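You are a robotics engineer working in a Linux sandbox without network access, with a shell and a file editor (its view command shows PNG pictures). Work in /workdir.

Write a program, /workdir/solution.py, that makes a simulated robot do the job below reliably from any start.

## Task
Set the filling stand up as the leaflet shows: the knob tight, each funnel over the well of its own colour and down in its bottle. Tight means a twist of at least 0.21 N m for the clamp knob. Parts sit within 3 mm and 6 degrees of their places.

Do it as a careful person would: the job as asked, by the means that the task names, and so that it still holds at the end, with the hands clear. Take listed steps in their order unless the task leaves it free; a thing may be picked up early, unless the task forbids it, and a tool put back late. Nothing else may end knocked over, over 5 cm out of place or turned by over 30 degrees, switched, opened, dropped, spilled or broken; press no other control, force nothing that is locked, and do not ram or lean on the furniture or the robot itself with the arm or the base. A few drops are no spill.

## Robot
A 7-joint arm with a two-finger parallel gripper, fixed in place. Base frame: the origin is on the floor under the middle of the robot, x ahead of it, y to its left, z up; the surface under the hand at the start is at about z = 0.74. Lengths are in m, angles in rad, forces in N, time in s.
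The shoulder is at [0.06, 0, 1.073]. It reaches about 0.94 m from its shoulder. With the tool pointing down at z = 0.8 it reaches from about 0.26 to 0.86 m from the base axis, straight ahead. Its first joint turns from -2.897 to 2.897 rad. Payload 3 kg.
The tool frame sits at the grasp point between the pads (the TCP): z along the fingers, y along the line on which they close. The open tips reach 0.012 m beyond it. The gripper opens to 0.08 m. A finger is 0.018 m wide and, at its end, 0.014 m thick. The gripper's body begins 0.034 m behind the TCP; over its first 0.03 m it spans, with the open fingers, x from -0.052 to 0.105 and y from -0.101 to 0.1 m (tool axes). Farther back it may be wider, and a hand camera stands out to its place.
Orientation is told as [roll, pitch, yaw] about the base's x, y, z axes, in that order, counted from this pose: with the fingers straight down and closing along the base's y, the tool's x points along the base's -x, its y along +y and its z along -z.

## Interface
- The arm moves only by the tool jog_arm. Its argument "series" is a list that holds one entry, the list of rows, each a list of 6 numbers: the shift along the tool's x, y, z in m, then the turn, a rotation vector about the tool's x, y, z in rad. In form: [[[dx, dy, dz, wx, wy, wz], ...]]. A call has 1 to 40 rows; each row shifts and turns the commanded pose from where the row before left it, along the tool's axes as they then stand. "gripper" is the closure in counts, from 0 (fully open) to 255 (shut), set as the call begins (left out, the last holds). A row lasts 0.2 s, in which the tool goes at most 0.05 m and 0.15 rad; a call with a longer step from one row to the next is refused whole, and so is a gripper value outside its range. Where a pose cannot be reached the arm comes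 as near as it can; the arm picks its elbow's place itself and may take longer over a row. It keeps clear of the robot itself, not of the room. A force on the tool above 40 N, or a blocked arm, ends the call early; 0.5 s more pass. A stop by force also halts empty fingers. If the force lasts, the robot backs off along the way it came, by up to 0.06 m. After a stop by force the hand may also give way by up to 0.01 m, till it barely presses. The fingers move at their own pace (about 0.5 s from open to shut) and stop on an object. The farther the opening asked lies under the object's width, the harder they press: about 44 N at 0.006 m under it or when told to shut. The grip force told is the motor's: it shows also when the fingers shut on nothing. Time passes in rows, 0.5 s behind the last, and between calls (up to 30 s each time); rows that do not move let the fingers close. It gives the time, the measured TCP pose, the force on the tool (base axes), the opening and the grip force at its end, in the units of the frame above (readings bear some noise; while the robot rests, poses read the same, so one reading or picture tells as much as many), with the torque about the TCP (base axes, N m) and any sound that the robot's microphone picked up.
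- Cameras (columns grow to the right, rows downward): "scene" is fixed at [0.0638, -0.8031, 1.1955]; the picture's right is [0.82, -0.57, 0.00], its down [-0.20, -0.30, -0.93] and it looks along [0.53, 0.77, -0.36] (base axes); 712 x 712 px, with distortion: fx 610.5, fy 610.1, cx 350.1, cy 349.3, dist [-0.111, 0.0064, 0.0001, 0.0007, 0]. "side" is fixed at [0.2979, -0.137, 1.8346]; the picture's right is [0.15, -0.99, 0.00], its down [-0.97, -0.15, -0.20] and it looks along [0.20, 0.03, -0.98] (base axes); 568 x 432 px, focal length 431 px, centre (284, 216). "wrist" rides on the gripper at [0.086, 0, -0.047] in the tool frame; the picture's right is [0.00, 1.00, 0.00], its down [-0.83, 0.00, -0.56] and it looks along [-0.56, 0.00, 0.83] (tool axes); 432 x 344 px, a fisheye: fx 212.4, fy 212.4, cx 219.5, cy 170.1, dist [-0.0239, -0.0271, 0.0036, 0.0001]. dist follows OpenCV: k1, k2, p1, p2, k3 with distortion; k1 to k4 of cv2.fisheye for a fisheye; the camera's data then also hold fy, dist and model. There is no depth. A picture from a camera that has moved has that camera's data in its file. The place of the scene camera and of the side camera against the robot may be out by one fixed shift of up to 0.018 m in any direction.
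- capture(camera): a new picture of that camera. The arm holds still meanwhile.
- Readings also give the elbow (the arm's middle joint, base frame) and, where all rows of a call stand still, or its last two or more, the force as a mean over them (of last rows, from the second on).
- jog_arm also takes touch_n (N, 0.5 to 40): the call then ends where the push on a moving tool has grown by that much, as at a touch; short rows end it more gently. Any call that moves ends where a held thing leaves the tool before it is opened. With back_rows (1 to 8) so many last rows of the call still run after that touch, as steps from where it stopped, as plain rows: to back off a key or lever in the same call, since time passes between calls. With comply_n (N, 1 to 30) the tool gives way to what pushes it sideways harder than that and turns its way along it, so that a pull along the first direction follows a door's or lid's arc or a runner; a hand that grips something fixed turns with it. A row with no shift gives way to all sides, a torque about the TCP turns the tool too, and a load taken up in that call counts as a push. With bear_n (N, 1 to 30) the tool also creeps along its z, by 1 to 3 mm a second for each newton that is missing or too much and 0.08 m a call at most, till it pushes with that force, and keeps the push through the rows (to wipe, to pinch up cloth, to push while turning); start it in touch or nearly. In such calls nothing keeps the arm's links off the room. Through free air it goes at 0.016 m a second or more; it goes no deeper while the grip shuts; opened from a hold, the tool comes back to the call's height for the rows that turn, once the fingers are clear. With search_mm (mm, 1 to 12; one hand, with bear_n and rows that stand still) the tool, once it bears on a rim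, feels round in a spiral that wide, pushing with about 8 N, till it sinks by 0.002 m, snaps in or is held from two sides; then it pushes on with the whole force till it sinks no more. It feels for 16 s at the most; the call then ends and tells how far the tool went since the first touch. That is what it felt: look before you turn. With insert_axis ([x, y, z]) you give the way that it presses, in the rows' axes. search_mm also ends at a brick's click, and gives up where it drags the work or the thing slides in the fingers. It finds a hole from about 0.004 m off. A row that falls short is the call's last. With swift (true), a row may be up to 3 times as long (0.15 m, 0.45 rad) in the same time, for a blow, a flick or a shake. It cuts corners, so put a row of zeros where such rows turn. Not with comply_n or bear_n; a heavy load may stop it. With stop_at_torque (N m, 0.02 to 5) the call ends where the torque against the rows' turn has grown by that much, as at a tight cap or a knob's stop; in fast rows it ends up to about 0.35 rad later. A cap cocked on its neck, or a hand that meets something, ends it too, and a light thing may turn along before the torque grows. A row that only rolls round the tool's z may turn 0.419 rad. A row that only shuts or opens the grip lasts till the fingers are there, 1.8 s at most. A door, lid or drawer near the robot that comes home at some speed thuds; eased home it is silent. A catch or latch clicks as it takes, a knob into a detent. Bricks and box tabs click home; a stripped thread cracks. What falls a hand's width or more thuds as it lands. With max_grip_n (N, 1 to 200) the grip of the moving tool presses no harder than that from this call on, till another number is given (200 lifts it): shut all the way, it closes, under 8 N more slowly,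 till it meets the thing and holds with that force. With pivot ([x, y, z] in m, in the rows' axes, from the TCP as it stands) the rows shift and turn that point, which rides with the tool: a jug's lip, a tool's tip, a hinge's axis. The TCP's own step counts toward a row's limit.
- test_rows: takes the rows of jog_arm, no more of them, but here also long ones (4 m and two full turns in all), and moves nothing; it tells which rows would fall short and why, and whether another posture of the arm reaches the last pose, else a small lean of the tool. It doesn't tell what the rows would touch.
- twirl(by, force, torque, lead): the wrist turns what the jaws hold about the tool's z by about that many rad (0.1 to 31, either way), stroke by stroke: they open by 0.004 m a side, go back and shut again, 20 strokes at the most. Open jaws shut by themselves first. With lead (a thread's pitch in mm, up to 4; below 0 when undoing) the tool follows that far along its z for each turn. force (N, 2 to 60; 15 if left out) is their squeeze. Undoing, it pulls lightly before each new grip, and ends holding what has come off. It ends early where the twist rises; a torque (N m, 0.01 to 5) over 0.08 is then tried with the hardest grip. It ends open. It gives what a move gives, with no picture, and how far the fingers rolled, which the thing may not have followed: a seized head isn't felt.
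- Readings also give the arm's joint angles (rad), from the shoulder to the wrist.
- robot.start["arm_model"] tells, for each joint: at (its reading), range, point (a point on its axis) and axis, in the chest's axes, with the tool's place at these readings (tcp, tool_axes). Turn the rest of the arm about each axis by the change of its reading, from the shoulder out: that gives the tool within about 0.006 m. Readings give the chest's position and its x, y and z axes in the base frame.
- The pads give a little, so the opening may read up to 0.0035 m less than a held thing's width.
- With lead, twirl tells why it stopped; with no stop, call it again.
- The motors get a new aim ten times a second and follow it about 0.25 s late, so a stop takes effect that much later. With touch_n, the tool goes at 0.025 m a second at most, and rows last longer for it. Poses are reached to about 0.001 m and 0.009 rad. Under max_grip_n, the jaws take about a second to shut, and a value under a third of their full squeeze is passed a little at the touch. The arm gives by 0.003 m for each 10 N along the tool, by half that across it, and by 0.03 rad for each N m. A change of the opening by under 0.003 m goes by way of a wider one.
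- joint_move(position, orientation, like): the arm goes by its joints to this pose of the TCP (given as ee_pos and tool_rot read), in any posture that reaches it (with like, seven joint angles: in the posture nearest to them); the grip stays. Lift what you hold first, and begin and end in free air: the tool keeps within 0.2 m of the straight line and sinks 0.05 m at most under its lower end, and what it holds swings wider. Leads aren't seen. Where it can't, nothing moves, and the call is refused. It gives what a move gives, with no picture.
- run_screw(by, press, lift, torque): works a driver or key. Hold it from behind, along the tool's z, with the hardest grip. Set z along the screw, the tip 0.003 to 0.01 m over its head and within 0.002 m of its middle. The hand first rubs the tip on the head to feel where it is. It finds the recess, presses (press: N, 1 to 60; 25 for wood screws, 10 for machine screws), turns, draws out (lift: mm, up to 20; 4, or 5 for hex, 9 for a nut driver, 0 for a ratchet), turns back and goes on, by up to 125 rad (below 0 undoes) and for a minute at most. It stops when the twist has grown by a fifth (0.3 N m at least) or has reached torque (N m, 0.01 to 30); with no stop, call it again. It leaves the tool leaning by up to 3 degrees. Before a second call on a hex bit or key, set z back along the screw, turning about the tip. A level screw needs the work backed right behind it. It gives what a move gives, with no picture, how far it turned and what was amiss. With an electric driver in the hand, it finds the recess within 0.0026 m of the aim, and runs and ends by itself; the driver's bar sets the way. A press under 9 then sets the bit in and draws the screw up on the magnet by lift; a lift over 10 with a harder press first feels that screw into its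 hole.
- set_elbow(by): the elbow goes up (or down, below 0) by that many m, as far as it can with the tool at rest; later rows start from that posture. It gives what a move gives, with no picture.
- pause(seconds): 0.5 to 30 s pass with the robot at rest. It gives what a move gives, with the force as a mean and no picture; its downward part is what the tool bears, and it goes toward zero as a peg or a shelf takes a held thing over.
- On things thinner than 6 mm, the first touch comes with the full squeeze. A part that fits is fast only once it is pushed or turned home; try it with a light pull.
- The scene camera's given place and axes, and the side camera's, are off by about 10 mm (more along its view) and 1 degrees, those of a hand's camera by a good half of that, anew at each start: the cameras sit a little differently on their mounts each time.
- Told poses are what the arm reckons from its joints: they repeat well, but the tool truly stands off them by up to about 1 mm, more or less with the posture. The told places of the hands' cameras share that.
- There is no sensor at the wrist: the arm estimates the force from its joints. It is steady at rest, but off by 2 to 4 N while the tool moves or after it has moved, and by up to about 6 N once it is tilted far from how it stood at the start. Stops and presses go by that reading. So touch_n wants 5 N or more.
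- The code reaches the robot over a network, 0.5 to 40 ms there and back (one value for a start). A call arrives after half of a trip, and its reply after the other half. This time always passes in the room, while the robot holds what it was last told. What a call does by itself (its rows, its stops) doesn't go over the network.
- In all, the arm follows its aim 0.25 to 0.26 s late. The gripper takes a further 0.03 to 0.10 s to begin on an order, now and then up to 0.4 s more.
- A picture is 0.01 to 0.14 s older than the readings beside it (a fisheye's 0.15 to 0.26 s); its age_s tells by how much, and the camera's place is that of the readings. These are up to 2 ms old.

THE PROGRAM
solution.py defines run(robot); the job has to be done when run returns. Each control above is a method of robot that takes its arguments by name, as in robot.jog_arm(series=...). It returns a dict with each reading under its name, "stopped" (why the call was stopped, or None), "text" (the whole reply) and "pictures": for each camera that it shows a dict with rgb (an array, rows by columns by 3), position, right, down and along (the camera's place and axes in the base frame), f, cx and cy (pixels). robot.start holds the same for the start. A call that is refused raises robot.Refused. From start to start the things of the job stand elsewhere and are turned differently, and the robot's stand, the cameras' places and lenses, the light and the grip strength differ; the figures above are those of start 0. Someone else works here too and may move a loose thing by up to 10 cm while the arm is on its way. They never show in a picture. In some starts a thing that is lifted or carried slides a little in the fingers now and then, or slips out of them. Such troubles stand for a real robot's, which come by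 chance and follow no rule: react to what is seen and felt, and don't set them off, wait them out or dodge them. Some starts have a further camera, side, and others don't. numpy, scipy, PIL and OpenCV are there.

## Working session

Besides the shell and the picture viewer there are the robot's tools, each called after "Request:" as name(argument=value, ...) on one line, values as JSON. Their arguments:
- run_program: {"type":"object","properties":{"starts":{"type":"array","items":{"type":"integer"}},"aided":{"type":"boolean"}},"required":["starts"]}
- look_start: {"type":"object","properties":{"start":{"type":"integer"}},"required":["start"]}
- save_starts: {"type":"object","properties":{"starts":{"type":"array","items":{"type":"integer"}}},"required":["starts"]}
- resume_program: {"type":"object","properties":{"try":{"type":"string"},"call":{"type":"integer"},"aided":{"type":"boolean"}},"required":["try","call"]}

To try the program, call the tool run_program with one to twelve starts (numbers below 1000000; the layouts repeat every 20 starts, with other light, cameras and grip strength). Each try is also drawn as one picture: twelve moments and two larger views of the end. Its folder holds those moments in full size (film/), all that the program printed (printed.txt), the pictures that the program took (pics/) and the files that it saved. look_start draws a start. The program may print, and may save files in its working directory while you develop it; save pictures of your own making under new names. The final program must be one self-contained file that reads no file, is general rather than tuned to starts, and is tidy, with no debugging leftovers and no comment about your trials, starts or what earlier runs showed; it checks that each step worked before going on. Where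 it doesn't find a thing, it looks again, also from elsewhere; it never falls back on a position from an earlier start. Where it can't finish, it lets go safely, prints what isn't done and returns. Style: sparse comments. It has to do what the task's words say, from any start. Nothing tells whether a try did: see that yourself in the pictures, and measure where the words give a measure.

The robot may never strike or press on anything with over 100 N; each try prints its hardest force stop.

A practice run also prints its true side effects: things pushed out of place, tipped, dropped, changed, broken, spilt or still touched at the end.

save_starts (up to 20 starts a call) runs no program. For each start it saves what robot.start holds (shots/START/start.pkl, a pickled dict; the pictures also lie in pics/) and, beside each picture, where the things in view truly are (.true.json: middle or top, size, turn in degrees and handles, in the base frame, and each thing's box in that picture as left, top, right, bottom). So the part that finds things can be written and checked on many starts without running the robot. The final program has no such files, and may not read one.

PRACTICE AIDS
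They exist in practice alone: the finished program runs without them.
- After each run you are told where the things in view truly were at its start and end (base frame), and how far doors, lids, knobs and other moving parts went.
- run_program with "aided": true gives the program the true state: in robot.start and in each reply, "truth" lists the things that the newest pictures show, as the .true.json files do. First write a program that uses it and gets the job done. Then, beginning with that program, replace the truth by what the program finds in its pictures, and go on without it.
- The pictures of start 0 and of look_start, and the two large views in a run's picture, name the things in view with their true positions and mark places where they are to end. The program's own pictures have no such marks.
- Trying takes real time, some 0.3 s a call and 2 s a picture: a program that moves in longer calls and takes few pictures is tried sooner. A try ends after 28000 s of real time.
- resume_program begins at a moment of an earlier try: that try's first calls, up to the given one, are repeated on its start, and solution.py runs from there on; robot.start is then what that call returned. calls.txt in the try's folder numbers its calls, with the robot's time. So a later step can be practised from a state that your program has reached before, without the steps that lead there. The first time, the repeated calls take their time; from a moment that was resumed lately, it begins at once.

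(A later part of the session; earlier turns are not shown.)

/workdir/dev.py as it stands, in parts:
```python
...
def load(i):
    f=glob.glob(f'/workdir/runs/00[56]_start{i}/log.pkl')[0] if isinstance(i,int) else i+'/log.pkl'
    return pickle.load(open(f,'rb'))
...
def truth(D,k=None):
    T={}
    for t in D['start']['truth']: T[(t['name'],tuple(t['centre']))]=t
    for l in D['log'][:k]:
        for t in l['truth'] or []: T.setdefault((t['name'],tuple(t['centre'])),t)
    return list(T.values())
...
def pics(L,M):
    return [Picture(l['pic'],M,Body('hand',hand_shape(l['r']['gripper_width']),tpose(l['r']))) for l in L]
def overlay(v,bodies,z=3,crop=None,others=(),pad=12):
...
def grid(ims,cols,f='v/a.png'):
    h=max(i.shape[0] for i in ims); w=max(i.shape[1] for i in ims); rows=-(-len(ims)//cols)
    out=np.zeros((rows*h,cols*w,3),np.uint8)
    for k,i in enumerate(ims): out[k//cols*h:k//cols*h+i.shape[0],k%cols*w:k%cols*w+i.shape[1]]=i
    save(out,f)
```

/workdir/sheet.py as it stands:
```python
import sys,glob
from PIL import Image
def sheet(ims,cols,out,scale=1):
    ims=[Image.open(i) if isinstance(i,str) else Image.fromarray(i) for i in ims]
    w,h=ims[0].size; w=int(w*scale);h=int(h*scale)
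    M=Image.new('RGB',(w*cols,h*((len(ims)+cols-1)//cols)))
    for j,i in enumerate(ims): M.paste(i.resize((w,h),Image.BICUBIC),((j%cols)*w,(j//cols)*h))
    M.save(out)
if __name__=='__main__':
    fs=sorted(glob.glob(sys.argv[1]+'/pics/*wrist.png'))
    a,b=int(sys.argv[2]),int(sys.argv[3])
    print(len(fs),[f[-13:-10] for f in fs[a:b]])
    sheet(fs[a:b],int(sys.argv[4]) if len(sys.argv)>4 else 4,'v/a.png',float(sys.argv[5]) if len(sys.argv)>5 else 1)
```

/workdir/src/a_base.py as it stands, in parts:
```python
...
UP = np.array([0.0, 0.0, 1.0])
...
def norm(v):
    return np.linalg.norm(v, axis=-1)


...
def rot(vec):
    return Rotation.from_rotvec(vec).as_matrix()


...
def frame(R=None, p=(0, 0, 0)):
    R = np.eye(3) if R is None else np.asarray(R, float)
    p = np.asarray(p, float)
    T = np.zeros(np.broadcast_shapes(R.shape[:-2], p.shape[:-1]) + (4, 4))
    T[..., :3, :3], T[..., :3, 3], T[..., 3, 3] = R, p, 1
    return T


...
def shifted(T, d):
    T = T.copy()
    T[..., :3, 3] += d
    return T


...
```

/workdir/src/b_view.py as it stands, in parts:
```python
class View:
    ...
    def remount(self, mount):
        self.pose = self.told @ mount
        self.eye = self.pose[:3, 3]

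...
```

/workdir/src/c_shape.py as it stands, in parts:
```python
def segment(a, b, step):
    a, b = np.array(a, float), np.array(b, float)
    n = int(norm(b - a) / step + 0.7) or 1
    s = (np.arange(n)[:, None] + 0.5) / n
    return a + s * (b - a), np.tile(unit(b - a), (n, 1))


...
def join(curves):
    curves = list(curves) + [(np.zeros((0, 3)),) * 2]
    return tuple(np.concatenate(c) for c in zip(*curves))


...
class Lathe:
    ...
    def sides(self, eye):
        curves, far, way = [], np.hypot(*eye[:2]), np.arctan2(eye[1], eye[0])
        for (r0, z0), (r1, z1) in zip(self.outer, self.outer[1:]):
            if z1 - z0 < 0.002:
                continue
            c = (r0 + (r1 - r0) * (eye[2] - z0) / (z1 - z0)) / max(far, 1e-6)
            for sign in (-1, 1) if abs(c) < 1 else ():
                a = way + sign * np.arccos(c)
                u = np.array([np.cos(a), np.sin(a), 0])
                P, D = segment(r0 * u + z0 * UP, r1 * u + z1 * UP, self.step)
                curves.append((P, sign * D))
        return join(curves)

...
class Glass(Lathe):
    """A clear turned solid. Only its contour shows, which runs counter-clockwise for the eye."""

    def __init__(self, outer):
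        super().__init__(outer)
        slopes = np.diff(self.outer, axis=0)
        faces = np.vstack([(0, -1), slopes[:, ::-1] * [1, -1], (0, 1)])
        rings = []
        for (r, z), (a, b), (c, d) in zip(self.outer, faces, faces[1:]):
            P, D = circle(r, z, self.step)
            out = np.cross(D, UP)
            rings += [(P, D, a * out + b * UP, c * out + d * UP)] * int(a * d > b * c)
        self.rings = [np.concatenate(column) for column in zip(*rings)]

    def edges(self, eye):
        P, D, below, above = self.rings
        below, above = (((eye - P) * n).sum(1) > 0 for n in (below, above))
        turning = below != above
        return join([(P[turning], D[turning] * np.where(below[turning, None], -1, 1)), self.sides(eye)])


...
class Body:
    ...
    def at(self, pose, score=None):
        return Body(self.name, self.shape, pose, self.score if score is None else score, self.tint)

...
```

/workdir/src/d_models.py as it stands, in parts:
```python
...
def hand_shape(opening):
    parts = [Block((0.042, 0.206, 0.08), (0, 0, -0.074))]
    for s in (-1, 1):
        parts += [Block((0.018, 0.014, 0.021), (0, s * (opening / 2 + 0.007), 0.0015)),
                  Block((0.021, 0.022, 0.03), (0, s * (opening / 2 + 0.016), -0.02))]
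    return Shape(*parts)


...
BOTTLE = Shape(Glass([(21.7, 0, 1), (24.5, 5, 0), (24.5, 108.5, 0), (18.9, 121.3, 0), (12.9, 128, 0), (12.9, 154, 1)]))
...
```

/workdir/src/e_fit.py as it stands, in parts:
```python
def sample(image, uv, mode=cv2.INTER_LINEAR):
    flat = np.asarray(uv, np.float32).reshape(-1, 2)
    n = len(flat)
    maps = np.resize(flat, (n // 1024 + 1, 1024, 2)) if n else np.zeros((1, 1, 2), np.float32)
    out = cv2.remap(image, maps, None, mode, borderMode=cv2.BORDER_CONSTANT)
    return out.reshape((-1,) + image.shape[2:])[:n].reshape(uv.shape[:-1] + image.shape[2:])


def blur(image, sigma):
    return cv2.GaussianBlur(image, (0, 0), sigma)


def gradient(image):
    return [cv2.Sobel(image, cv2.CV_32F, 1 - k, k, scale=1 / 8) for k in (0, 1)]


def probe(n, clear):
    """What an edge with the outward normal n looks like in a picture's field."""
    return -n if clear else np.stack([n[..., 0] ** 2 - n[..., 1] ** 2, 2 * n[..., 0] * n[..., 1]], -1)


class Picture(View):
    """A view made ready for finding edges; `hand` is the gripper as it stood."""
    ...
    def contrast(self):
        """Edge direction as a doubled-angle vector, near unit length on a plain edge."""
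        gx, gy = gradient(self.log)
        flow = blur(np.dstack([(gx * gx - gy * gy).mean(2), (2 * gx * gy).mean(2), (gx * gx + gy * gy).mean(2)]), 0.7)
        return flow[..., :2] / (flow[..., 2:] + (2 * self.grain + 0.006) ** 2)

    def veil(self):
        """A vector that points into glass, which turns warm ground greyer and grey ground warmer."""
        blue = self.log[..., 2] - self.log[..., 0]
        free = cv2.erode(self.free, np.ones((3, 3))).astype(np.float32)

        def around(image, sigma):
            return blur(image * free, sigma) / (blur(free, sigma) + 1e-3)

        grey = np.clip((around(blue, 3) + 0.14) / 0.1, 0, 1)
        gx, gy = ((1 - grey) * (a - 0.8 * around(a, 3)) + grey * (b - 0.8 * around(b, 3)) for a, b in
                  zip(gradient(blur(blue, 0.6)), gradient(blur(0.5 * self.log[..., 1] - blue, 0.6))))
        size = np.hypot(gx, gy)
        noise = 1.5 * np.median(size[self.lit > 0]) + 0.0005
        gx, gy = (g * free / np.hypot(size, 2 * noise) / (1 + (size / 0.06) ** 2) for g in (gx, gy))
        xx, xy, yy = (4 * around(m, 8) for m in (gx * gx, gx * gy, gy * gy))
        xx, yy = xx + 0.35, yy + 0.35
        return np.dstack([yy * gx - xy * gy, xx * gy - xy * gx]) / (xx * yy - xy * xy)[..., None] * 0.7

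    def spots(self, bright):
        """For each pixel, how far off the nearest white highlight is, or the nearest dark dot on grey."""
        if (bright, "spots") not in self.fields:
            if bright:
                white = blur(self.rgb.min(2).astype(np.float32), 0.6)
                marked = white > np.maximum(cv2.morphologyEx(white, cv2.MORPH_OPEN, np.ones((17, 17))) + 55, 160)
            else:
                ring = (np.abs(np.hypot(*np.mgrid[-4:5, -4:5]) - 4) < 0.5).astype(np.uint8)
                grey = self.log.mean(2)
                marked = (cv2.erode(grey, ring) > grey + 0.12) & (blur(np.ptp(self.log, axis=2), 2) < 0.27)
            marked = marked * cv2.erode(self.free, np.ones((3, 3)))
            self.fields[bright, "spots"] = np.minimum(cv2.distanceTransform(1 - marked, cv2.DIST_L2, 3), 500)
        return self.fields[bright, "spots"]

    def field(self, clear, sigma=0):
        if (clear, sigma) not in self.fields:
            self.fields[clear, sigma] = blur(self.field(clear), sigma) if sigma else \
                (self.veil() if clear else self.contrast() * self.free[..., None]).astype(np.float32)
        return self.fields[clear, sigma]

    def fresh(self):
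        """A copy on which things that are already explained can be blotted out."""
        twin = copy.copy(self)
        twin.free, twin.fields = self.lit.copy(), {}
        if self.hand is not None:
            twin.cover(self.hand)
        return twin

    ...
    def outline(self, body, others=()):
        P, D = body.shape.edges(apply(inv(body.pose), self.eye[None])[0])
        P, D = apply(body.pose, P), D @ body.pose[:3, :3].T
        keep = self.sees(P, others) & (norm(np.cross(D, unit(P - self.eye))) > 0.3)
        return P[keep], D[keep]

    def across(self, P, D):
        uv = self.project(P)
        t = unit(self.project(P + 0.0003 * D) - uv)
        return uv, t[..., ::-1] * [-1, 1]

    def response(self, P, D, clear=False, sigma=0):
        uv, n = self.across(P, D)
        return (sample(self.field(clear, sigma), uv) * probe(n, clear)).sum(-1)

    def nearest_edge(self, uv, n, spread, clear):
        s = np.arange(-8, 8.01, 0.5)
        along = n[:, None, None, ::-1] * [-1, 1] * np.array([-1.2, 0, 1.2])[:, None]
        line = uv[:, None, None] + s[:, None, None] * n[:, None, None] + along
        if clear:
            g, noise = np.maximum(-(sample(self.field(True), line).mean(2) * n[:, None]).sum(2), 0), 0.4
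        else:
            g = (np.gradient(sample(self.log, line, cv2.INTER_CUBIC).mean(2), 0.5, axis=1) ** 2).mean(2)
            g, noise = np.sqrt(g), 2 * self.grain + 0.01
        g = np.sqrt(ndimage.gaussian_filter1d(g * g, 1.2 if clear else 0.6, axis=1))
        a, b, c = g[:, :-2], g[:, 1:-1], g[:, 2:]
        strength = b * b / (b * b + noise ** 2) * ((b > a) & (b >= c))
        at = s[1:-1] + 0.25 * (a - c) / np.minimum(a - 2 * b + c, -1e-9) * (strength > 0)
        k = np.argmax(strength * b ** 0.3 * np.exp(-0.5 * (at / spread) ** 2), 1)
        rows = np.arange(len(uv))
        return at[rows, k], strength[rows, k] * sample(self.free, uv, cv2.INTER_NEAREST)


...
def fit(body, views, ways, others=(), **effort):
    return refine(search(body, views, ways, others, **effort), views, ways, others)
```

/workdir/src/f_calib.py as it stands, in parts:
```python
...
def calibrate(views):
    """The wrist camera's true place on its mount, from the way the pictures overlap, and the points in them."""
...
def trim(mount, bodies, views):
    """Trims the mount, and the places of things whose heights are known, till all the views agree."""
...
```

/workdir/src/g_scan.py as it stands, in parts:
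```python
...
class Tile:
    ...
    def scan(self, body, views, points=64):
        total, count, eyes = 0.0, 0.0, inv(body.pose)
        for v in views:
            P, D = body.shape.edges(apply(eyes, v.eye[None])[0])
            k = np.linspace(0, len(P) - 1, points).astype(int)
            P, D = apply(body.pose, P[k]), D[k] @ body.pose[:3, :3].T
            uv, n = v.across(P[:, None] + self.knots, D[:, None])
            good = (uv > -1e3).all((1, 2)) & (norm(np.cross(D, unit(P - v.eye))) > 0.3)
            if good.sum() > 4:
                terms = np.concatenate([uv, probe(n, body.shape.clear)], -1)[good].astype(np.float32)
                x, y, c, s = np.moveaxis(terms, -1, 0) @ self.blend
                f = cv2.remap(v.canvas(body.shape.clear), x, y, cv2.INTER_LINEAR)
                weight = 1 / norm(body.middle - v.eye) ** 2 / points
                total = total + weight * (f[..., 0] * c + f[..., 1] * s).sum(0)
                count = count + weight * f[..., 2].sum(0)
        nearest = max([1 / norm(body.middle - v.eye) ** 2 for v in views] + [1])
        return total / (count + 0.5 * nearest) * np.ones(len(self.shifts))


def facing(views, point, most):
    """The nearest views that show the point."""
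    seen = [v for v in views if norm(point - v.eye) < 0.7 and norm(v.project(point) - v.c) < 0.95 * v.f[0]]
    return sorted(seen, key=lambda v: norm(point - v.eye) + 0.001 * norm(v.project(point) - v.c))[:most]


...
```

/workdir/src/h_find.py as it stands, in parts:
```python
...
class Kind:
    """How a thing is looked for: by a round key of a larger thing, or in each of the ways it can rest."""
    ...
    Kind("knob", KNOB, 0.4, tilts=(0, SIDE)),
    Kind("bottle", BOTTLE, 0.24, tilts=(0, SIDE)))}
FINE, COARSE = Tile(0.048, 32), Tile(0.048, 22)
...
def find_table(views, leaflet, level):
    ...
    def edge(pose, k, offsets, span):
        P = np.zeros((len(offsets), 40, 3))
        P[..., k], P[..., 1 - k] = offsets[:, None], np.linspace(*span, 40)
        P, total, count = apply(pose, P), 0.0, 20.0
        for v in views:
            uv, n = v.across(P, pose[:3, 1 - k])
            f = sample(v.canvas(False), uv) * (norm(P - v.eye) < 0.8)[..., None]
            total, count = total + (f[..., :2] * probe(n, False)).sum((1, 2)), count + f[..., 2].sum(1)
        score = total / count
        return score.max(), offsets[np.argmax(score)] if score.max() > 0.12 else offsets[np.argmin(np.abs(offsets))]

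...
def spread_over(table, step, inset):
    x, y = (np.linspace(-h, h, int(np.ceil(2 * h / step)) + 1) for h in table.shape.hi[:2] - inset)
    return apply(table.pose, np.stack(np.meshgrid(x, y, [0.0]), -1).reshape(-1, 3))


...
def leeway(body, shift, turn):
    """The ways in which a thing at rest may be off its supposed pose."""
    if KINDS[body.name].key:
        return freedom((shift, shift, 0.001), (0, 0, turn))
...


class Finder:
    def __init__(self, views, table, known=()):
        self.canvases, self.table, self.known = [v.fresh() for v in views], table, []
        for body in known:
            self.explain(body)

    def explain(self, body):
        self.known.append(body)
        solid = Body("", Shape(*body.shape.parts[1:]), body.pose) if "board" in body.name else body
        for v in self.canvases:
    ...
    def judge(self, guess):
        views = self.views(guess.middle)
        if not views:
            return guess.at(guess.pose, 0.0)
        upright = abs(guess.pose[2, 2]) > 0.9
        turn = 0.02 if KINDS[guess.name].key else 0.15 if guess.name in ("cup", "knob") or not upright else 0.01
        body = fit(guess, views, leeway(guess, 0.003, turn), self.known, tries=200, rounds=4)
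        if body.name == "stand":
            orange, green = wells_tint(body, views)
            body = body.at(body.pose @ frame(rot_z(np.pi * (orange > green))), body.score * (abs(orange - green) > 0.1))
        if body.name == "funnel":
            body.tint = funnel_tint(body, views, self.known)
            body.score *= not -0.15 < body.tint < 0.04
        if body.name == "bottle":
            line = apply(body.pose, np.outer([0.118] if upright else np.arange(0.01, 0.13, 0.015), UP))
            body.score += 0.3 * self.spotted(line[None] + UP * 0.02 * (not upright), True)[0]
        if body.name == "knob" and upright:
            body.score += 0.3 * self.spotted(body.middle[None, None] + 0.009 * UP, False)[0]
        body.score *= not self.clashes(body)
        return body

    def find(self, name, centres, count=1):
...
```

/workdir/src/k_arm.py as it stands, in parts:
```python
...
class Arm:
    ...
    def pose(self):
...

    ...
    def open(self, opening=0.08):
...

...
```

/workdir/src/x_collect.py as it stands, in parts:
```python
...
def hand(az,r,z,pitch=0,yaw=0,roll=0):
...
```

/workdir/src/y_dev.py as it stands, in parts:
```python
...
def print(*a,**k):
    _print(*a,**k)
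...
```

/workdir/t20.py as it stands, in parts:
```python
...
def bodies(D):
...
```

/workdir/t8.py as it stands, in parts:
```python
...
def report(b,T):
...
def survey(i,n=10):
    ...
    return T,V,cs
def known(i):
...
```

View /workdir/v/a.png

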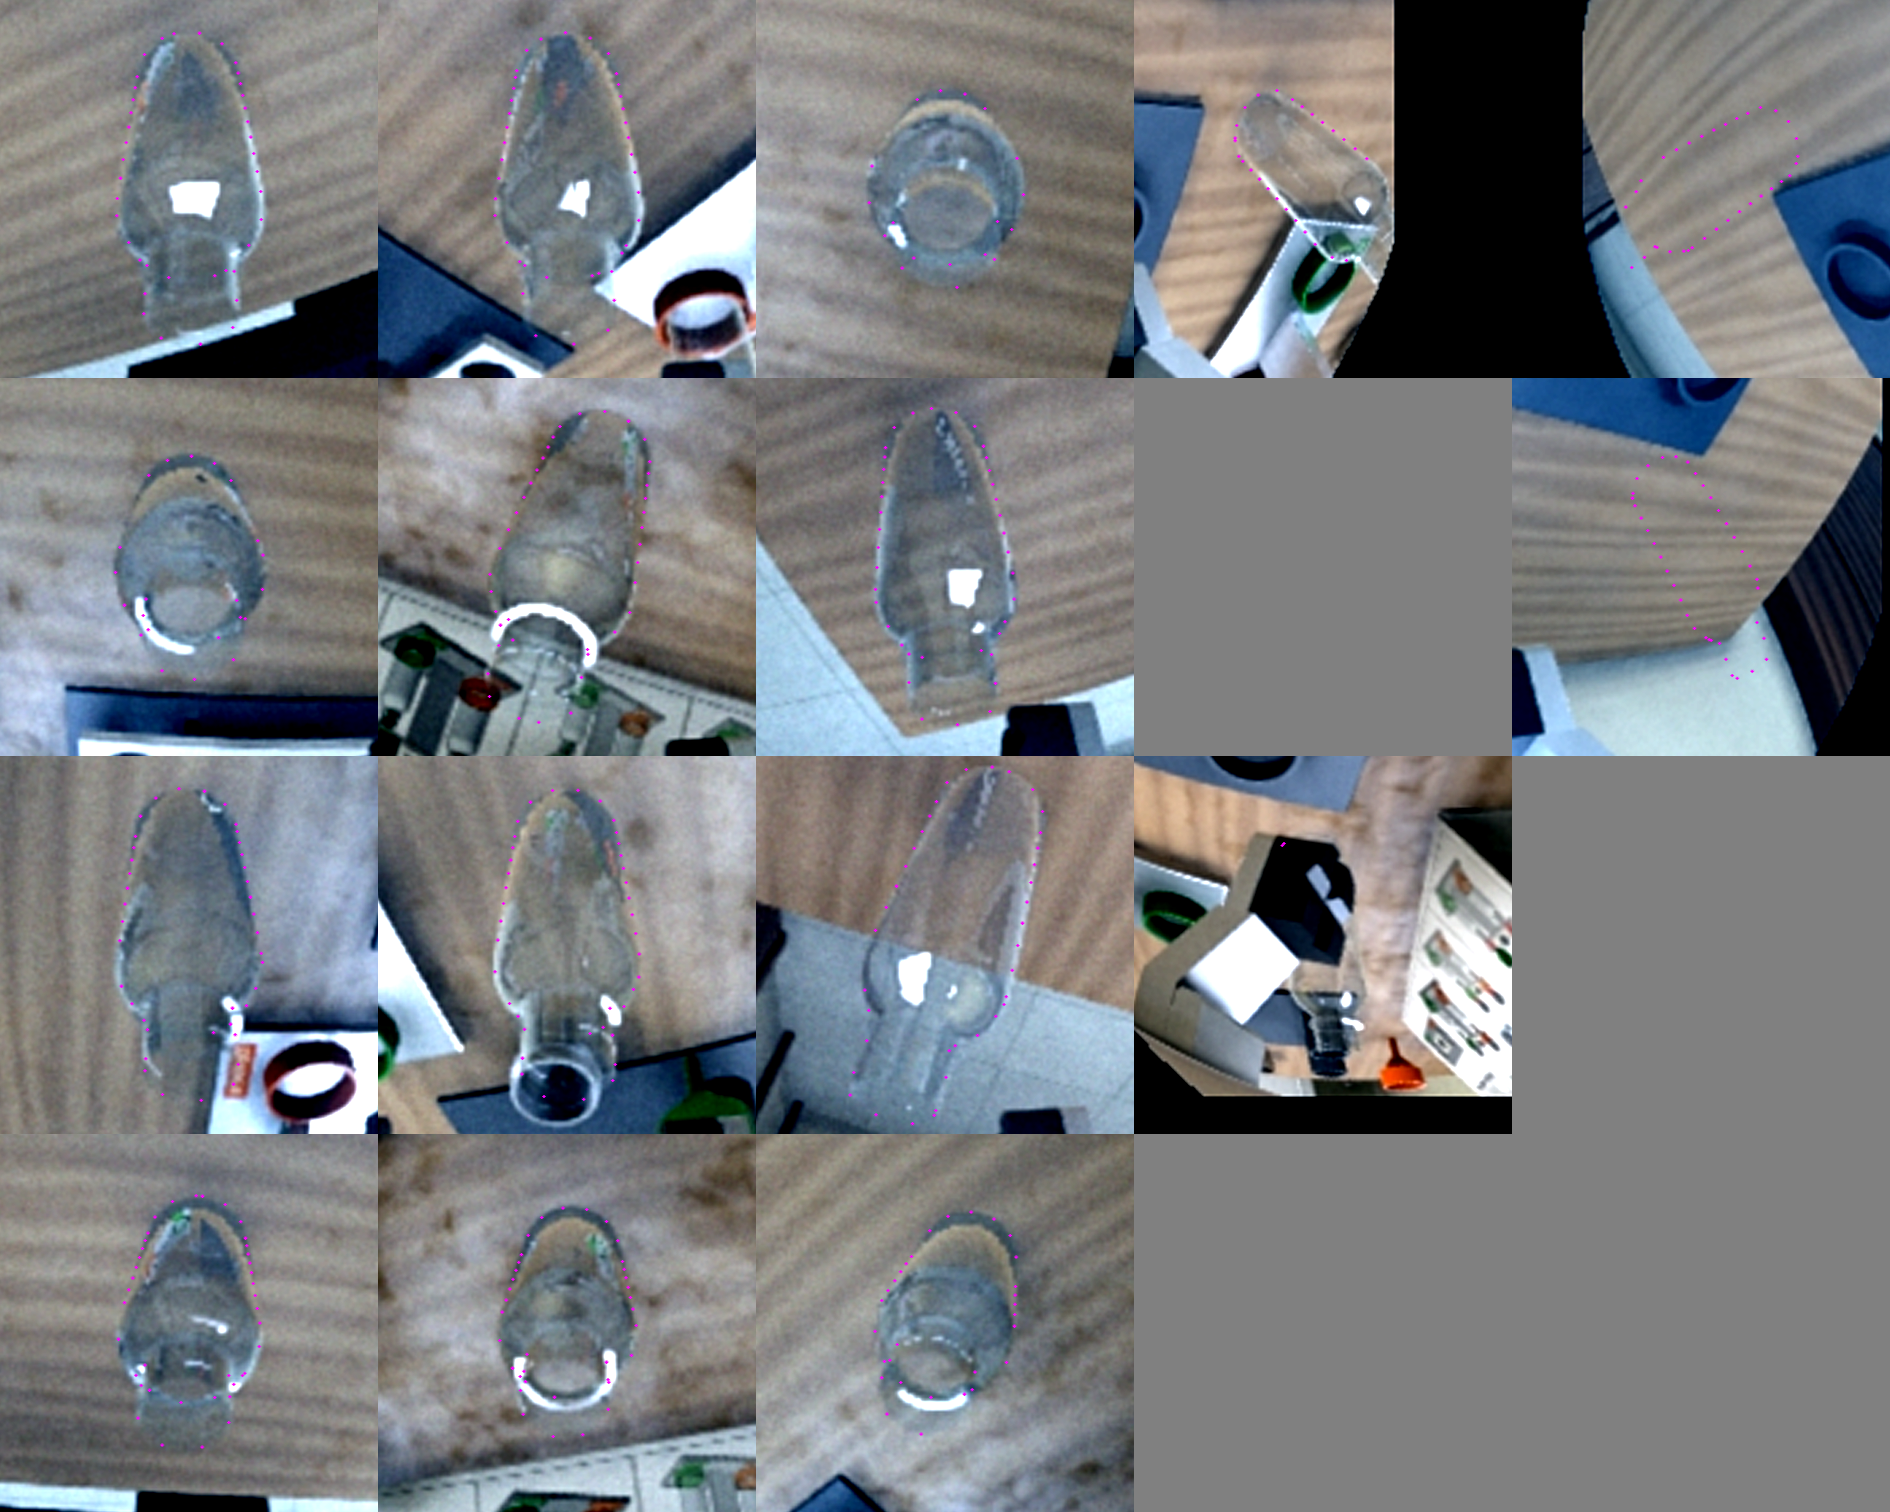

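```bash
cd /workdir; export OMP_NUM_THREADS=1 OPENBLAS_NUM_THREADS=1; cat > t23.py <<'E'
# dataset of (bottle, views) for cue tests
from dev import *
from t20 import bodies
V5,V6=pickle.load(open('v/v56.pkl','rb'))
bt=lambda x,y,z=0.74:Body('bottle',BOTTLE,frame(None,(x,y,z)))
C=[('c',bt(0.427,0.024),V6[18:21]),('c',bt(0.687,-0.189),V6[26:29]),('c',bt(0.483,0.335),V6[37:40]),('c',bt(0.803,0.314),V5[18:21]),('c',bt(0.725,0.066),V5[26:29])]
for i in range(20):
    D=load(i); L=[l for l in D['log'] if l['cam']=='wrist']; V=pics(L,None)
    M,_,_=calibrate(V)
    for v in V: v.remount(M)
    M=trim(M,[b for b in bodies(D) if b.name in('stand','bridge')],V)
    seen={}
    for t in truth(D):
        if 'bottle' in t['name'] and t['tilt']<1:
            c=np.array(t['centre']); seen[tuple(c.round(2))]=bt(c[0],c[1],c[2]-0.077)
    for b in seen.values(): C.append(('s%d'%i,b,facing(V,b.middle,4)))
pickle.dump([(n,b.pose,[(v.rgb,v.pose,v.hand.pose) for v in vs]) for n,b,vs in C],open('v/bot.pkl','wb')); print(len(C))
E
python3 t23.py
cat > t24.py <<'E'
from dev import *
P0=load(0)['start']['pictures']['wrist']
def mk(rgb,pose,hand):
    return Picture(dict(P0,rgb=rgb,position=pose[:3,3],right=pose[:3,0],down=pose[:3,1],along=pose[:3,2]),None,Body('hand',hand_shape(0.07),hand)).fresh()
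DATA=[(n,Body('bottle',BOTTLE,p),[mk(*v) for v in vs]) for n,p,vs in pickle.load(open('v/bot.pkl','rb'))]
t=np.arange(-0.04,0.0401,0.001); G=np.stack(np.meshgrid(t,t,[0.0]),-1).reshape(-1,3)
G=G[(norm(G)<0.008)|((np.round(G*1000)%2==0).all(1))]
GEO=[]
for n,b,vs in DATA:
    g=[]
    for v in vs:
        P,D=v.outline(b); k=slice(None,None,2); uv,nn=v.across(P[k]+G[:,None],D[k]); g.append((uv.astype(np.float32),nn.astype(np.float32)))
    GEO.append(g)
def evaluate(name,cue):
    rows=[]; t0=time.time()
    for (n,b,vs),g in zip(DATA,GEO):
        S=0;c=0
        for v,(uv,nn) in zip(vs,g):
            f=cue(v).astype(np.float32)*v.free[...,None]
            pr=np.concatenate([probe(nn,True),probe(nn,False)],-1)
            S=S+(sample(f,uv)*pr).sum(-1).sum(-1); c+=uv.shape[1]
        S=S/c; near=norm(G)<0.0045; k=np.argmax(np.where(near,S,-9))
        rows.append((S[k],S[norm(G)>0.008].max(),S[norm(G)>0.008].std(),norm(G[k])*1000))
    r=np.array(rows); z=(r[:,0]-r[:,1])/r[:,2]; cl=np.array([n=='c' for n,_,_ in DATA])
    print('%-26s close true %s false %s z %s e %.1f| survey true %.2f/%.2f false %.2f/%.2f z %.1f/%.1f e %.1f'%(name,r[cl,0].round(2),r[cl,1].round(2),z[cl].round(0),r[cl,3].mean(),np.median(r[~cl,0]),r[~cl,0].min(),np.median(r[~cl,1]),r[~cl,1].max(),np.median(z[~cl]),np.sort(z[~cl])[2],r[~cl,3].mean()),flush=True)
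Z=lambda v:np.zeros((v.h,v.w,2),np.float32)
def faint(v,cw=3,hp=0.8,hs=2.5,ls=5,k=2,ts=1.0,pre=0):
    L=v.log if not pre else blur(v.log,pre); ch=np.dstack([L.mean(2),cw*(L[...,2]-L[...,0])])
    gx,gy=(g-hp*blur(g,hs) for g in gradient(ch))
    flow=blur(np.dstack([(gx*gx-gy*gy).sum(2),(2*gx*gy).sum(2),(gx*gx+gy*gy).sum(2)]),ts)
    base=np.exp(blur(np.log(flow[...,2]+1e-7),ls))
    f=flow[...,:2]/(flow[...,2]+k*base)[...,None]
    return f-0.8*blur(f,4)
if __name__=='__main__':
    evaluate('veil',lambda v:np.dstack([v.veil(),Z(v)]))
    evaluate('contrast',lambda v:np.dstack([Z(v),v.contrast()]))
    evaluate('faint',lambda v:np.dstack([Z(v),faint(v)]))
    for kw in (dict(cw=1),dict(cw=2),dict(cw=5),dict(hp=0),dict(k=0.5),dict(k=5),dict(ts=0.6),dict(ts=1.5)):
        evaluate(str(kw),lambda v:np.dstack([Z(v),faint(v,**kw)]))
    evaluate('both',lambda v:np.dstack([0.5*v.veil(),faint(v)]))
E
time python3 t24.py
```

```text
34
veil                       close true [0.17 0.09 0.21 0.22 0.19] false [0.08 0.08 0.09 0.06 0.08] z [4. 1. 4. 6. 4.] e 1.9| survey true 0.27/-0.00 false 0.12/0.25 z 3.1/-0.1 e 1.8
contrast                   close true [0.36 0.32 0.36 0.45 0.3 ] false [0.19 0.13 0.17 0.2  0.15] z [4. 7. 5. 6. 5.] e 0.6| survey true 0.29/0.22 false 0.18/0.43 z 3.0/1.7 e 1.3
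faint                      close true [0.18 0.17 0.2  0.22 0.15] false [0.06 0.05 0.07 0.08 0.07] z [8. 9. 9. 9. 6.] e 0.6| survey true 0.21/0.13 false 0.10/0.19 z 4.3/2.5 e 1.1
{'cw': 1}                  close true [0.19 0.19 0.2  0.22 0.17] false [0.07 0.05 0.07 0.07 0.06] z [ 7. 10.  9.  9.  7.] e 0.6| survey true 0.18/0.14 false 0.10/0.18 z 4.1/2.6 e 1.1
{'cw': 2}                  close true [0.18 0.17 0.2  0.23 0.16] false [0.07 0.05 0.07 0.08 0.07] z [ 8. 10.  9.  9.  6.] e 0.6| survey true 0.20/0.14 false 0.10/0.19 z 4.4/2.5 e 1.1
{'cw': 5}                  close true [0.18 0.15 0.2  0.22 0.14] false [0.06 0.06 0.07 0.08 0.07] z [8. 8. 9. 9. 5.] e 0.7| survey true 0.20/0.12 false 0.10/0.20 z 4.1/2.1 e 1.2
{'hp': 0}                  close true [0.19 0.17 0.21 0.25 0.17] false [0.07 0.06 0.09 0.09 0.07] z [8. 7. 7. 8. 6.] e 0.6| survey true 0.23/0.13 false 0.11/0.22 z 3.9/2.2 e 1.3
{'k': 0.5}                 close true [0.25 0.24 0.27 0.29 0.22] false [0.09 0.07 0.09 0.12 0.09] z [7. 8. 8. 7. 6.] e 0.4| survey true 0.28/0.19 false 0.16/0.28 z 3.4/1.9 e 1.3
{'k': 5}                   close true [0.12 0.1  0.13 0.15 0.09] false [0.04 0.03 0.05 0.05 0.04] z [ 9.  9. 10. 10.  5.] e 0.9| survey true 0.13/0.08 false 0.06/0.13 z 4.9/2.9 e 1.1
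{'ts': 0.6}                close true [0.21 0.19 0.22 0.26 0.17] false [0.07 0.06 0.07 0.08 0.08] z [ 8.  9.  9. 10.  5.] e 0.7| survey true 0.24/0.15 false 0.10/0.21 z 5.1/3.4 e 1.2
{'ts': 1.5}                close true [0.15 0.14 0.17 0.18 0.13] false [0.05 0.05 0.06 0.07 0.05] z [8. 8. 9. 7. 6.] e 1.0| survey true 0.17/0.11 false 0.10/0.17 z 3.4/1.6 e 1.2
both                       close true [0.26 0.2  0.31 0.34 0.23] false [0.07 0.08 0.1  0.1  0.09] z [ 9.  7. 10. 11.  7.] e 0.7| survey true 0.30/0.10 false 0.16/0.29 z 5.0/1.7 e 1.5
real	1m6.108s
user	1m2.823s
sys	0m1.529s
```

```bash
cd /workdir; export OMP_NUM_THREADS=1 OPENBLAS_NUM_THREADS=1; cat > t25.py <<'E'
from t24 import *
def faint(v,cw=2.5,gw=0,hp=0.8,hs=2.5,ls=5,k=4,ts=0.5,sub=0.8,ss=4,asym=0,veil=0,p=1,pre=0.6,ck=0):
    L=np.log(v.rgb.astype(np.float32)+25); L=blur(L,pre) if pre else L
    C=L[...,2]-L[...,0]; C=blur(C,ck) if ck else C
    ch=np.dstack([L.mean(2),cw*C,gw*(L[...,1]-0.5*L[...,0]-0.5*L[...,2])])
    gx,gy=(g-hp*blur(g,hs) for g in gradient(ch))
    flow=np.dstack([(gx*gx-gy*gy).sum(2),(2*gx*gy).sum(2),(gx*gx+gy*gy).sum(2)])
    flow=blur(flow,ts) if ts else flow
    le=np.log(flow[...,2]+1e-7); base=np.exp(blur(le,ls))
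    f=flow[...,:2]/(flow[...,2]+k*base)[...,None]
    first=Z(v)
    if asym: g=np.dstack(gradient(blur(le,2.0))); first+=asym*np.tanh(g*3)*norm(f)[...,None]
    if veil: first+=veil*v.veil()
    return np.dstack([first,f-sub*blur(f,ss)])
if __name__=='__main__':
  A=[{},dict(ts=0),dict(k=8),dict(hs=1.5),dict(hp=1,hs=1.5),dict(ls=3),dict(ls=9),dict(sub=0),dict(sub=1,ss=2.5),dict(sub=1,ss=7),dict(asym=0.5),dict(veil=0.15),dict(gw=4),dict(pre=0),dict(pre=0.9),dict(ck=0.7,cw=4)]
  for kw in A[int(sys.argv[1])::2]: evaluate(str(kw),lambda v:faint(v,**kw))
E
(python3 t25.py 0 > v/o0 & python3 t25.py 1 > v/o1; wait); cat v/o0 v/o1
```

```text
{}                         close true [0.17 0.15 0.18 0.21 0.14] false [0.06 0.04 0.06 0.07 0.06] z [ 9.  9. 10. 10.  6.] e 0.7| survey true 0.19/0.11 false 0.08/0.16 z 5.8/4.2 e 1.2
{'k': 8}                   close true [0.12 0.1  0.13 0.15 0.09] false [0.04 0.03 0.04 0.05 0.04] z [ 9.  9. 10. 10.  5.] e 0.7| survey true 0.13/0.07 false 0.05/0.11 z 6.0/4.5 e 1.2
{'hp': 1, 'hs': 1.5}       close true [0.14 0.13 0.15 0.18 0.13] false [0.05 0.04 0.04 0.06 0.06] z [ 8. 10.  9. 10.  6.] e 0.7| survey true 0.17/0.09 false 0.07/0.14 z 5.3/3.6 e 1.3
{'ls': 9}                  close true [0.2  0.17 0.21 0.26 0.16] false [0.07 0.05 0.06 0.08 0.08] z [ 8.  9. 10. 11.  6.] e 0.7| survey true 0.22/0.13 false 0.09/0.19 z 5.7/4.0 e 1.2
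{'sub': 1, 'ss': 2.5}      close true [0.1  0.09 0.1  0.12 0.07] false [0.03 0.03 0.03 0.03 0.04] z [ 8.  7.  8. 10.  4.] e 0.7| survey true 0.12/0.06 false 0.04/0.08 z 6.7/4.4 e 1.3
{'asym': 0.5}              close true [0.24 0.2  0.23 0.26 0.2 ] false [0.07 0.06 0.07 0.1  0.08] z [12. 12. 10. 10.  8.] e 0.7| survey true 0.22/0.15 false 0.11/0.22 z 6.0/3.7 e 1.4
{'gw': 4}                  close true [0.14 0.12 0.15 0.2  0.12] false [0.05 0.04 0.05 0.06 0.06] z [ 8.  9. 10. 11.  6.] e 0.7| survey true 0.17/0.09 false 0.07/0.15 z 5.9/4.2 e 1.2
{'pre': 0.9}               close true [0.17 0.14 0.18 0.21 0.13] false [0.06 0.05 0.06 0.07 0.06] z [8. 8. 9. 9. 5.] e 0.7| survey true 0.19/0.11 false 0.08/0.16 z 5.4/3.6 e 1.2
{'ts': 0}                  close true [0.18 0.16 0.19 0.23 0.15] false [0.07 0.05 0.06 0.08 0.07] z [ 8.  9.  9. 10.  6.] e 0.7| survey true 0.21/0.12 false 0.08/0.17 z 6.0/4.4 e 1.3
{'hs': 1.5}                close true [0.16 0.15 0.18 0.22 0.14] false [0.06 0.04 0.05 0.06 0.07] z [ 9. 10. 10. 11.  6.] e 0.7| survey true 0.19/0.11 false 0.08/0.16 z 6.1/4.3 e 1.2
{'ls': 3}                  close true [0.13 0.12 0.14 0.16 0.11] false [0.05 0.04 0.05 0.06 0.05] z [8. 9. 9. 9. 6.] e 0.7| survey true 0.15/0.10 false 0.07/0.13 z 5.5/3.9 e 1.3
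{'sub': 0}                 close true [0.27 0.23 0.29 0.35 0.24] false [0.13 0.09 0.12 0.16 0.12] z [6. 7. 7. 6. 5.] e 0.7| survey true 0.29/0.17 false 0.15/0.27 z 3.7/2.6 e 1.2
{'sub': 1, 'ss': 7}        close true [0.19 0.17 0.2  0.24 0.16] false [0.06 0.05 0.06 0.07 0.07] z [ 9. 10. 10. 10.  6.] e 0.7| survey true 0.22/0.14 false 0.10/0.20 z 4.8/3.5 e 1.2
{'veil': 0.15}             close true [0.19 0.16 0.21 0.25 0.16] false [0.06 0.05 0.06 0.07 0.07] z [10.  9. 11. 12.  7.] e 0.7| survey true 0.22/0.11 false 0.09/0.18 z 6.4/4.5 e 1.3
{'pre': 0}                 close true [0.16 0.14 0.17 0.21 0.14] false [0.05 0.04 0.05 0.06 0.06] z [ 9. 10. 10. 11.  6.] e 0.7| survey true 0.19/0.10 false 0.08/0.16 z 6.1/4.5 e 1.2
{'ck': 0.7, 'cw': 4}       close true [0.17 0.14 0.18 0.21 0.13] false [0.06 0.05 0.06 0.07 0.06] z [ 9.  8.  9. 10.  5.] e 0.7| survey true 0.19/0.11 false 0.08/0.16 z 5.6/3.3 e 1.3
```

```bash
cd /workdir; export OMP_NUM_THREADS=1 OPENBLAS_NUM_THREADS=1; python3 - <<'E'
s=open('src/e_fit.py').read()
a=s.index("    def veil(self):"); b=s.index("    def spots(self")
s=s[:a]+'''    def shimmer(self):
        """The same for the faint, thin edges of glass, measured against the texture around them."""
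        tones = np.dstack([self.log.mean(2), 2.5 * (self.log[..., 2] - self.log[..., 0])])
        gx, gy = (g - 0.8 * blur(g, 2) for g in gradient(tones))
        energy = (gx * gx + gy * gy).sum(2) + 1e-7
        flow = np.dstack([(gx * gx - gy * gy).sum(2), (2 * gx * gy).sum(2)])
        flow /= (energy + 4 * np.exp(blur(np.log(energy), 6)))[..., None]
        return 2.5 * (flow - 0.9 * blur(flow, 3.5))

'''+s[b:]
s=s.replace("(self.veil() if clear else self.contrast() * self.free[..., None]).astype(np.float32)","((self.shimmer() if clear else self.contrast()) * self.free[..., None]).astype(np.float32)")
s=s.replace('''def probe(n, clear):
    """What an edge with the outward normal n looks like in a picture's field."""
    return -n if clear else np.stack(''','''def probe(n):
    """What an edge with the normal n looks like in a picture's field."""
    return np.stack(''')
s=s.replace("probe(n, clear)","probe(n)")
s=s.replace("g, noise = np.maximum(-(sample(self.field(True), line).mean(2) * n[:, None]).sum(2), 0), 0.4","g, noise = np.maximum((sample(self.field(True), line).mean(2) * probe(n)[:, None]).sum(2), 0), 0.5")
s=s.replace("1.2 if clear else 0.6","0.6")
open('src/e_fit.py','w').write(s)
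s=open('src/g_scan.py').read()
s=s.replace("probe(n, body.shape.clear)","probe(n)")
open('src/g_scan.py','w').write(s)
s=open('src/h_find.py').read()
s=s.replace("probe(n, False)","probe(n)")
s=s.replace('Kind("bottle", BOTTLE, 0.24','Kind("bottle", BOTTLE, 0.34')
open('src/h_find.py','w').write(s)
s=open('src/c_shape.py').read()
s=s.replace("curves.append((P, sign * D))","curves.append((P, D))").replace('''                P, D = segment(r0 * u + z0 * UP, r1 * u + z1 * UP, self.step)
                curves.append((P, D))''','''                curves.append(segment(r0 * u + z0 * UP, r1 * u + z1 * UP, self.step))''')
s=s.replace("Only its contour shows, which runs counter-clockwise for the eye.","Only its contour shows.")
s=s.replace("return join([(P[turning], D[turning] * np.where(below[turning, None], -1, 1)), self.sides(eye)])","return join([(P[turning], D[turning]), self.sides(eye)])")
open('src/c_shape.py','w').write(s)
E
cat > t9.py <<'E'
from t8 import *
from t20 import bodies
for i in map(int,sys.argv[1:]):
    T,V,cs=survey(i)
    M=trim(C[i][0],[b for b in bodies(load(i)) if b.name in('stand','bridge')],V)
    K,tb=known(i)
    F=Finder(V,0.74,K); cs=spread_over(tb,0.094,0.1); out=[]; t=time.time()
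    for name,n in (('bottle',2),):
        f=F.find(name,cs,n); rest=[b.score for b in F.pool if all(norm(b.middle-x.middle)>0.05 for x in f)]
        out.append(' | '.join(report(b,T) for b in f)+(' MISSING' if len(f)<n else '')+' (%.2f)'%max(rest+[0]))
    print(i,'%.0fs'%(time.time()-t),'; '.join(out),flush=True)
E
(python3 t9.py 0 1 2 3 4 5 6 7 8 9 > v/o0 & python3 t9.py 10 11 12 13 14 15 16 17 18 19 > v/o1; wait); cat v/o0 v/o1
```

```text
0 1s bottle 0.85 [1 1 1] t0/0 | bottle 0.75 [1 0 2] t0/0 (0.16)
1 4s bottle 0.64 [-1  1  2] t0/0 | bottle 0.85 [-2  1  2] t89/90 (0.41)
2 1s bottle 0.88 [-1 -1  1] t0/0 | bottle 0.76 [ 0 -1  0] t0/0 (0.29)
3 3s bottle 0.59 [-2  0 -1] t0/0 | bottle 0.39 [-1  1  0] t0/0 (0.22)
4 1s bottle 0.78 [ 0  1 -2] t0/0 | bottle 0.68 [0 2 1] t0/0 (0.19)
5 1s bottle 0.84 [-1  1  2] t0/0 | bottle 0.65 [ 1  1 -2] t0/0 (0.20)
6 1s bottle 0.65 [0 0 2] t1/0 | bottle 0.55 [-1  1  1] t0/0 (0.12)
7 5s bottle 0.60 [-1  1  5] t0/0 | bottle 0.77 [ 21 -28   3] t89/90 (0.47)
8 4s bottle 0.46 [1 3 3] t0/0 | bottle 0.74 [1 1 2] t89/90 (0.47)
9 4s bottle 0.50 [ 1 -1  0] t0/0 | bottle 0.47 [ 1 -3  1] t85/82 (0.29)
10 4s bottle 0.82 [0 0 2] t0/0 | bottle 0.40 [ 3  2 -4] t0/0 (0.23)
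11 4s bottle 0.78 [-1  1  3] t0/0 | bottle 0.59 [-13   3   3] t89/89 (0.35)
12 4s bottle 0.58 [1 0 0] t1/0 | bottle 0.43 [-46  -7   7] t87/90 (0.32)
13 4s bottle 0.67 [ 1 -1 -1] t0/0 | bottle 0.77 [-39  -8   1] t91/90 (0.59)
14 3s bottle 0.72 [0 1 1] t0/0 | bottle 0.40 [ 2  3 -1] t0/0 (0.21)
15 5s bottle 0.93 [0 2 3] t0/0 | bottle 0.89 [0 3 1] t89/90 (0.55)
16 5s bottle 0.51 [-1  2  1] t0/0 | bottle 0.62 [-2  2  1] t87/90 (0.33)
17 4s bottle 0.84 [1 0 2] t90/90 | bottle 0.55 [98 49 -7] t86/90 (0.52)
18 1s bottle 0.64 [0 1 5] t1/0 | bottle 0.51 [ 1  1 -2] t0/0 (0.15)
19 4s bottle 0.77 [ 0 -2  2] t0/0 | bottle 0.40 [-3 -1  1] t0/0 (0.24)
```

```bash
cd /workdir; export OMP_NUM_THREADS=1 OPENBLAS_NUM_THREADS=1; python3 - <<'E'
s=open('src/h_find.py').read()
s=s.replace('''class Finder:
''','''def lengthwise(body, views, others):
    """The likeliest places of a lying bottle along its own axis, for either way round."""
    shifts = np.outer(np.arange(-0.12, 0.12, 0.0015), body.pose[:3, 2])
    for turned in (body, body.at(body.pose @ frame(rot([np.pi, 0, 0]), 2 * body.shape.middle))):
        outlines = [(v, *v.outline(turned, others)) for v in views]
        score = sum(v.response(P + shifts[:, None], D, True, 1.0).sum(1) / norm(body.middle - v.eye) for v, P, D in outlines)
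        yield body.at(shifted(turned.pose, shifts[np.argmax(score)]))


class Finder:
''')
s=s.replace('''        if body.name == "stand":
''','''        if body.name == "bottle" and not upright and body.score > 0.1:
            others = [fit(b, views, leeway(b, 0.002, 0.03), self.known, tries=120, rounds=3)
                      for b in lengthwise(body, views, self.known)]
            body = max(others + [body], key=lambda b: b.score)
        if body.name == "stand":
''')
open('src/h_find.py','w').write(s)
E
(python3 t9.py 1 7 8 9 11 3 10  > v/o0 & python3 t9.py 12 13 15 16 17 14 19 > v/o1; wait); cat v/o0 v/o1
```

```text
1 6s bottle 0.64 [-1  1  2] t0/0 | bottle 0.85 [-1  1  3] t90/90 (0.30)
7 5s bottle 0.60 [-1  1  5] t0/0 | bottle 0.85 [-2  1  3] t89/90 (0.19)
8 5s bottle 0.46 [1 3 3] t0/0 | bottle 0.75 [1 1 2] t89/90 (0.24)
9 5s bottle 0.50 [ 1 -1  0] t0/0 | bottle 0.47 [ 1 -3  1] t85/82 (0.16)
11 9s bottle 0.78 [-1  1  3] t0/0 | bottle 0.59 [-13   3   3] t89/89 (0.35)
3 5s bottle 0.59 [-2  0 -1] t0/0 | bottle 0.39 [-1  1  0] t0/0 (0.23)
10 5s bottle 0.82 [0 0 2] t0/0 | bottle 0.40 [ 3  2 -4] t0/0 (0.23)
12 5s bottle 0.58 [1 0 0] t1/0 | bottle 0.43 [ 23 -30   3] t93/90 (0.35)
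13 6s bottle 0.67 [ 1 -1 -1] t0/0 | bottle 0.91 [ 1 -2  1] t90/90 (0.14)
15 5s bottle 0.93 [0 2 3] t0/0 | bottle 0.89 [0 3 1] t89/90 (0.38)
16 5s bottle 0.51 [-1  2  1] t0/0 | bottle 0.63 [-1  2  1] t87/90 (0.33)
17 7s bottle 0.84 [1 0 2] t90/90 | bottle 0.72 [113  49 -10] t86/90 (0.52)
14 6s bottle 0.72 [0 1 1] t0/0 | bottle 0.40 [ 2  3 -1] t0/0 (0.21)
19 6s bottle 0.77 [ 0 -2  2] t0/0 | bottle 0.40 [-3 -1  1] t0/0 (0.24)
```

```bash
cd /workdir; export OMP_NUM_THREADS=1 OPENBLAS_NUM_THREADS=1; cat > t26.py <<'E'
from t8 import *
from t20 import bodies
ims=[]
for i in (11,12,17):
    T,V,cs=survey(i)
    M=trim(C[i][0],[b for b in bodies(load(i)) if b.name in('stand','bridge')],V)
    K,tb=known(i)
    F=Finder(V,0.74,K); cs=spread_over(tb,0.094,0.1)
    f=F.find('bottle',cs,2); b=f[1]
    print(b.middle,[t['centre'] for t in truth(load(i)) if 'bottle' in t['name']])
    for v in facing(V,b.middle,4): ims.append(overlay(v,[b],crop=400,pad=50))
grid(ims,4)
E
python3 t26.py
```

```text
[ 0.7196 -0.063   0.7674] [[0.602, 0.243, 0.825], [0.733, -0.066, 0.764]]
[0.8209 0.1471 0.767 ] [[0.798, 0.177, 0.764], [0.455, 0.033, 0.817]]
[0.8918 0.1314 0.7543] [[0.802, 0.3, 0.764], [0.779, 0.082, 0.764]]
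```

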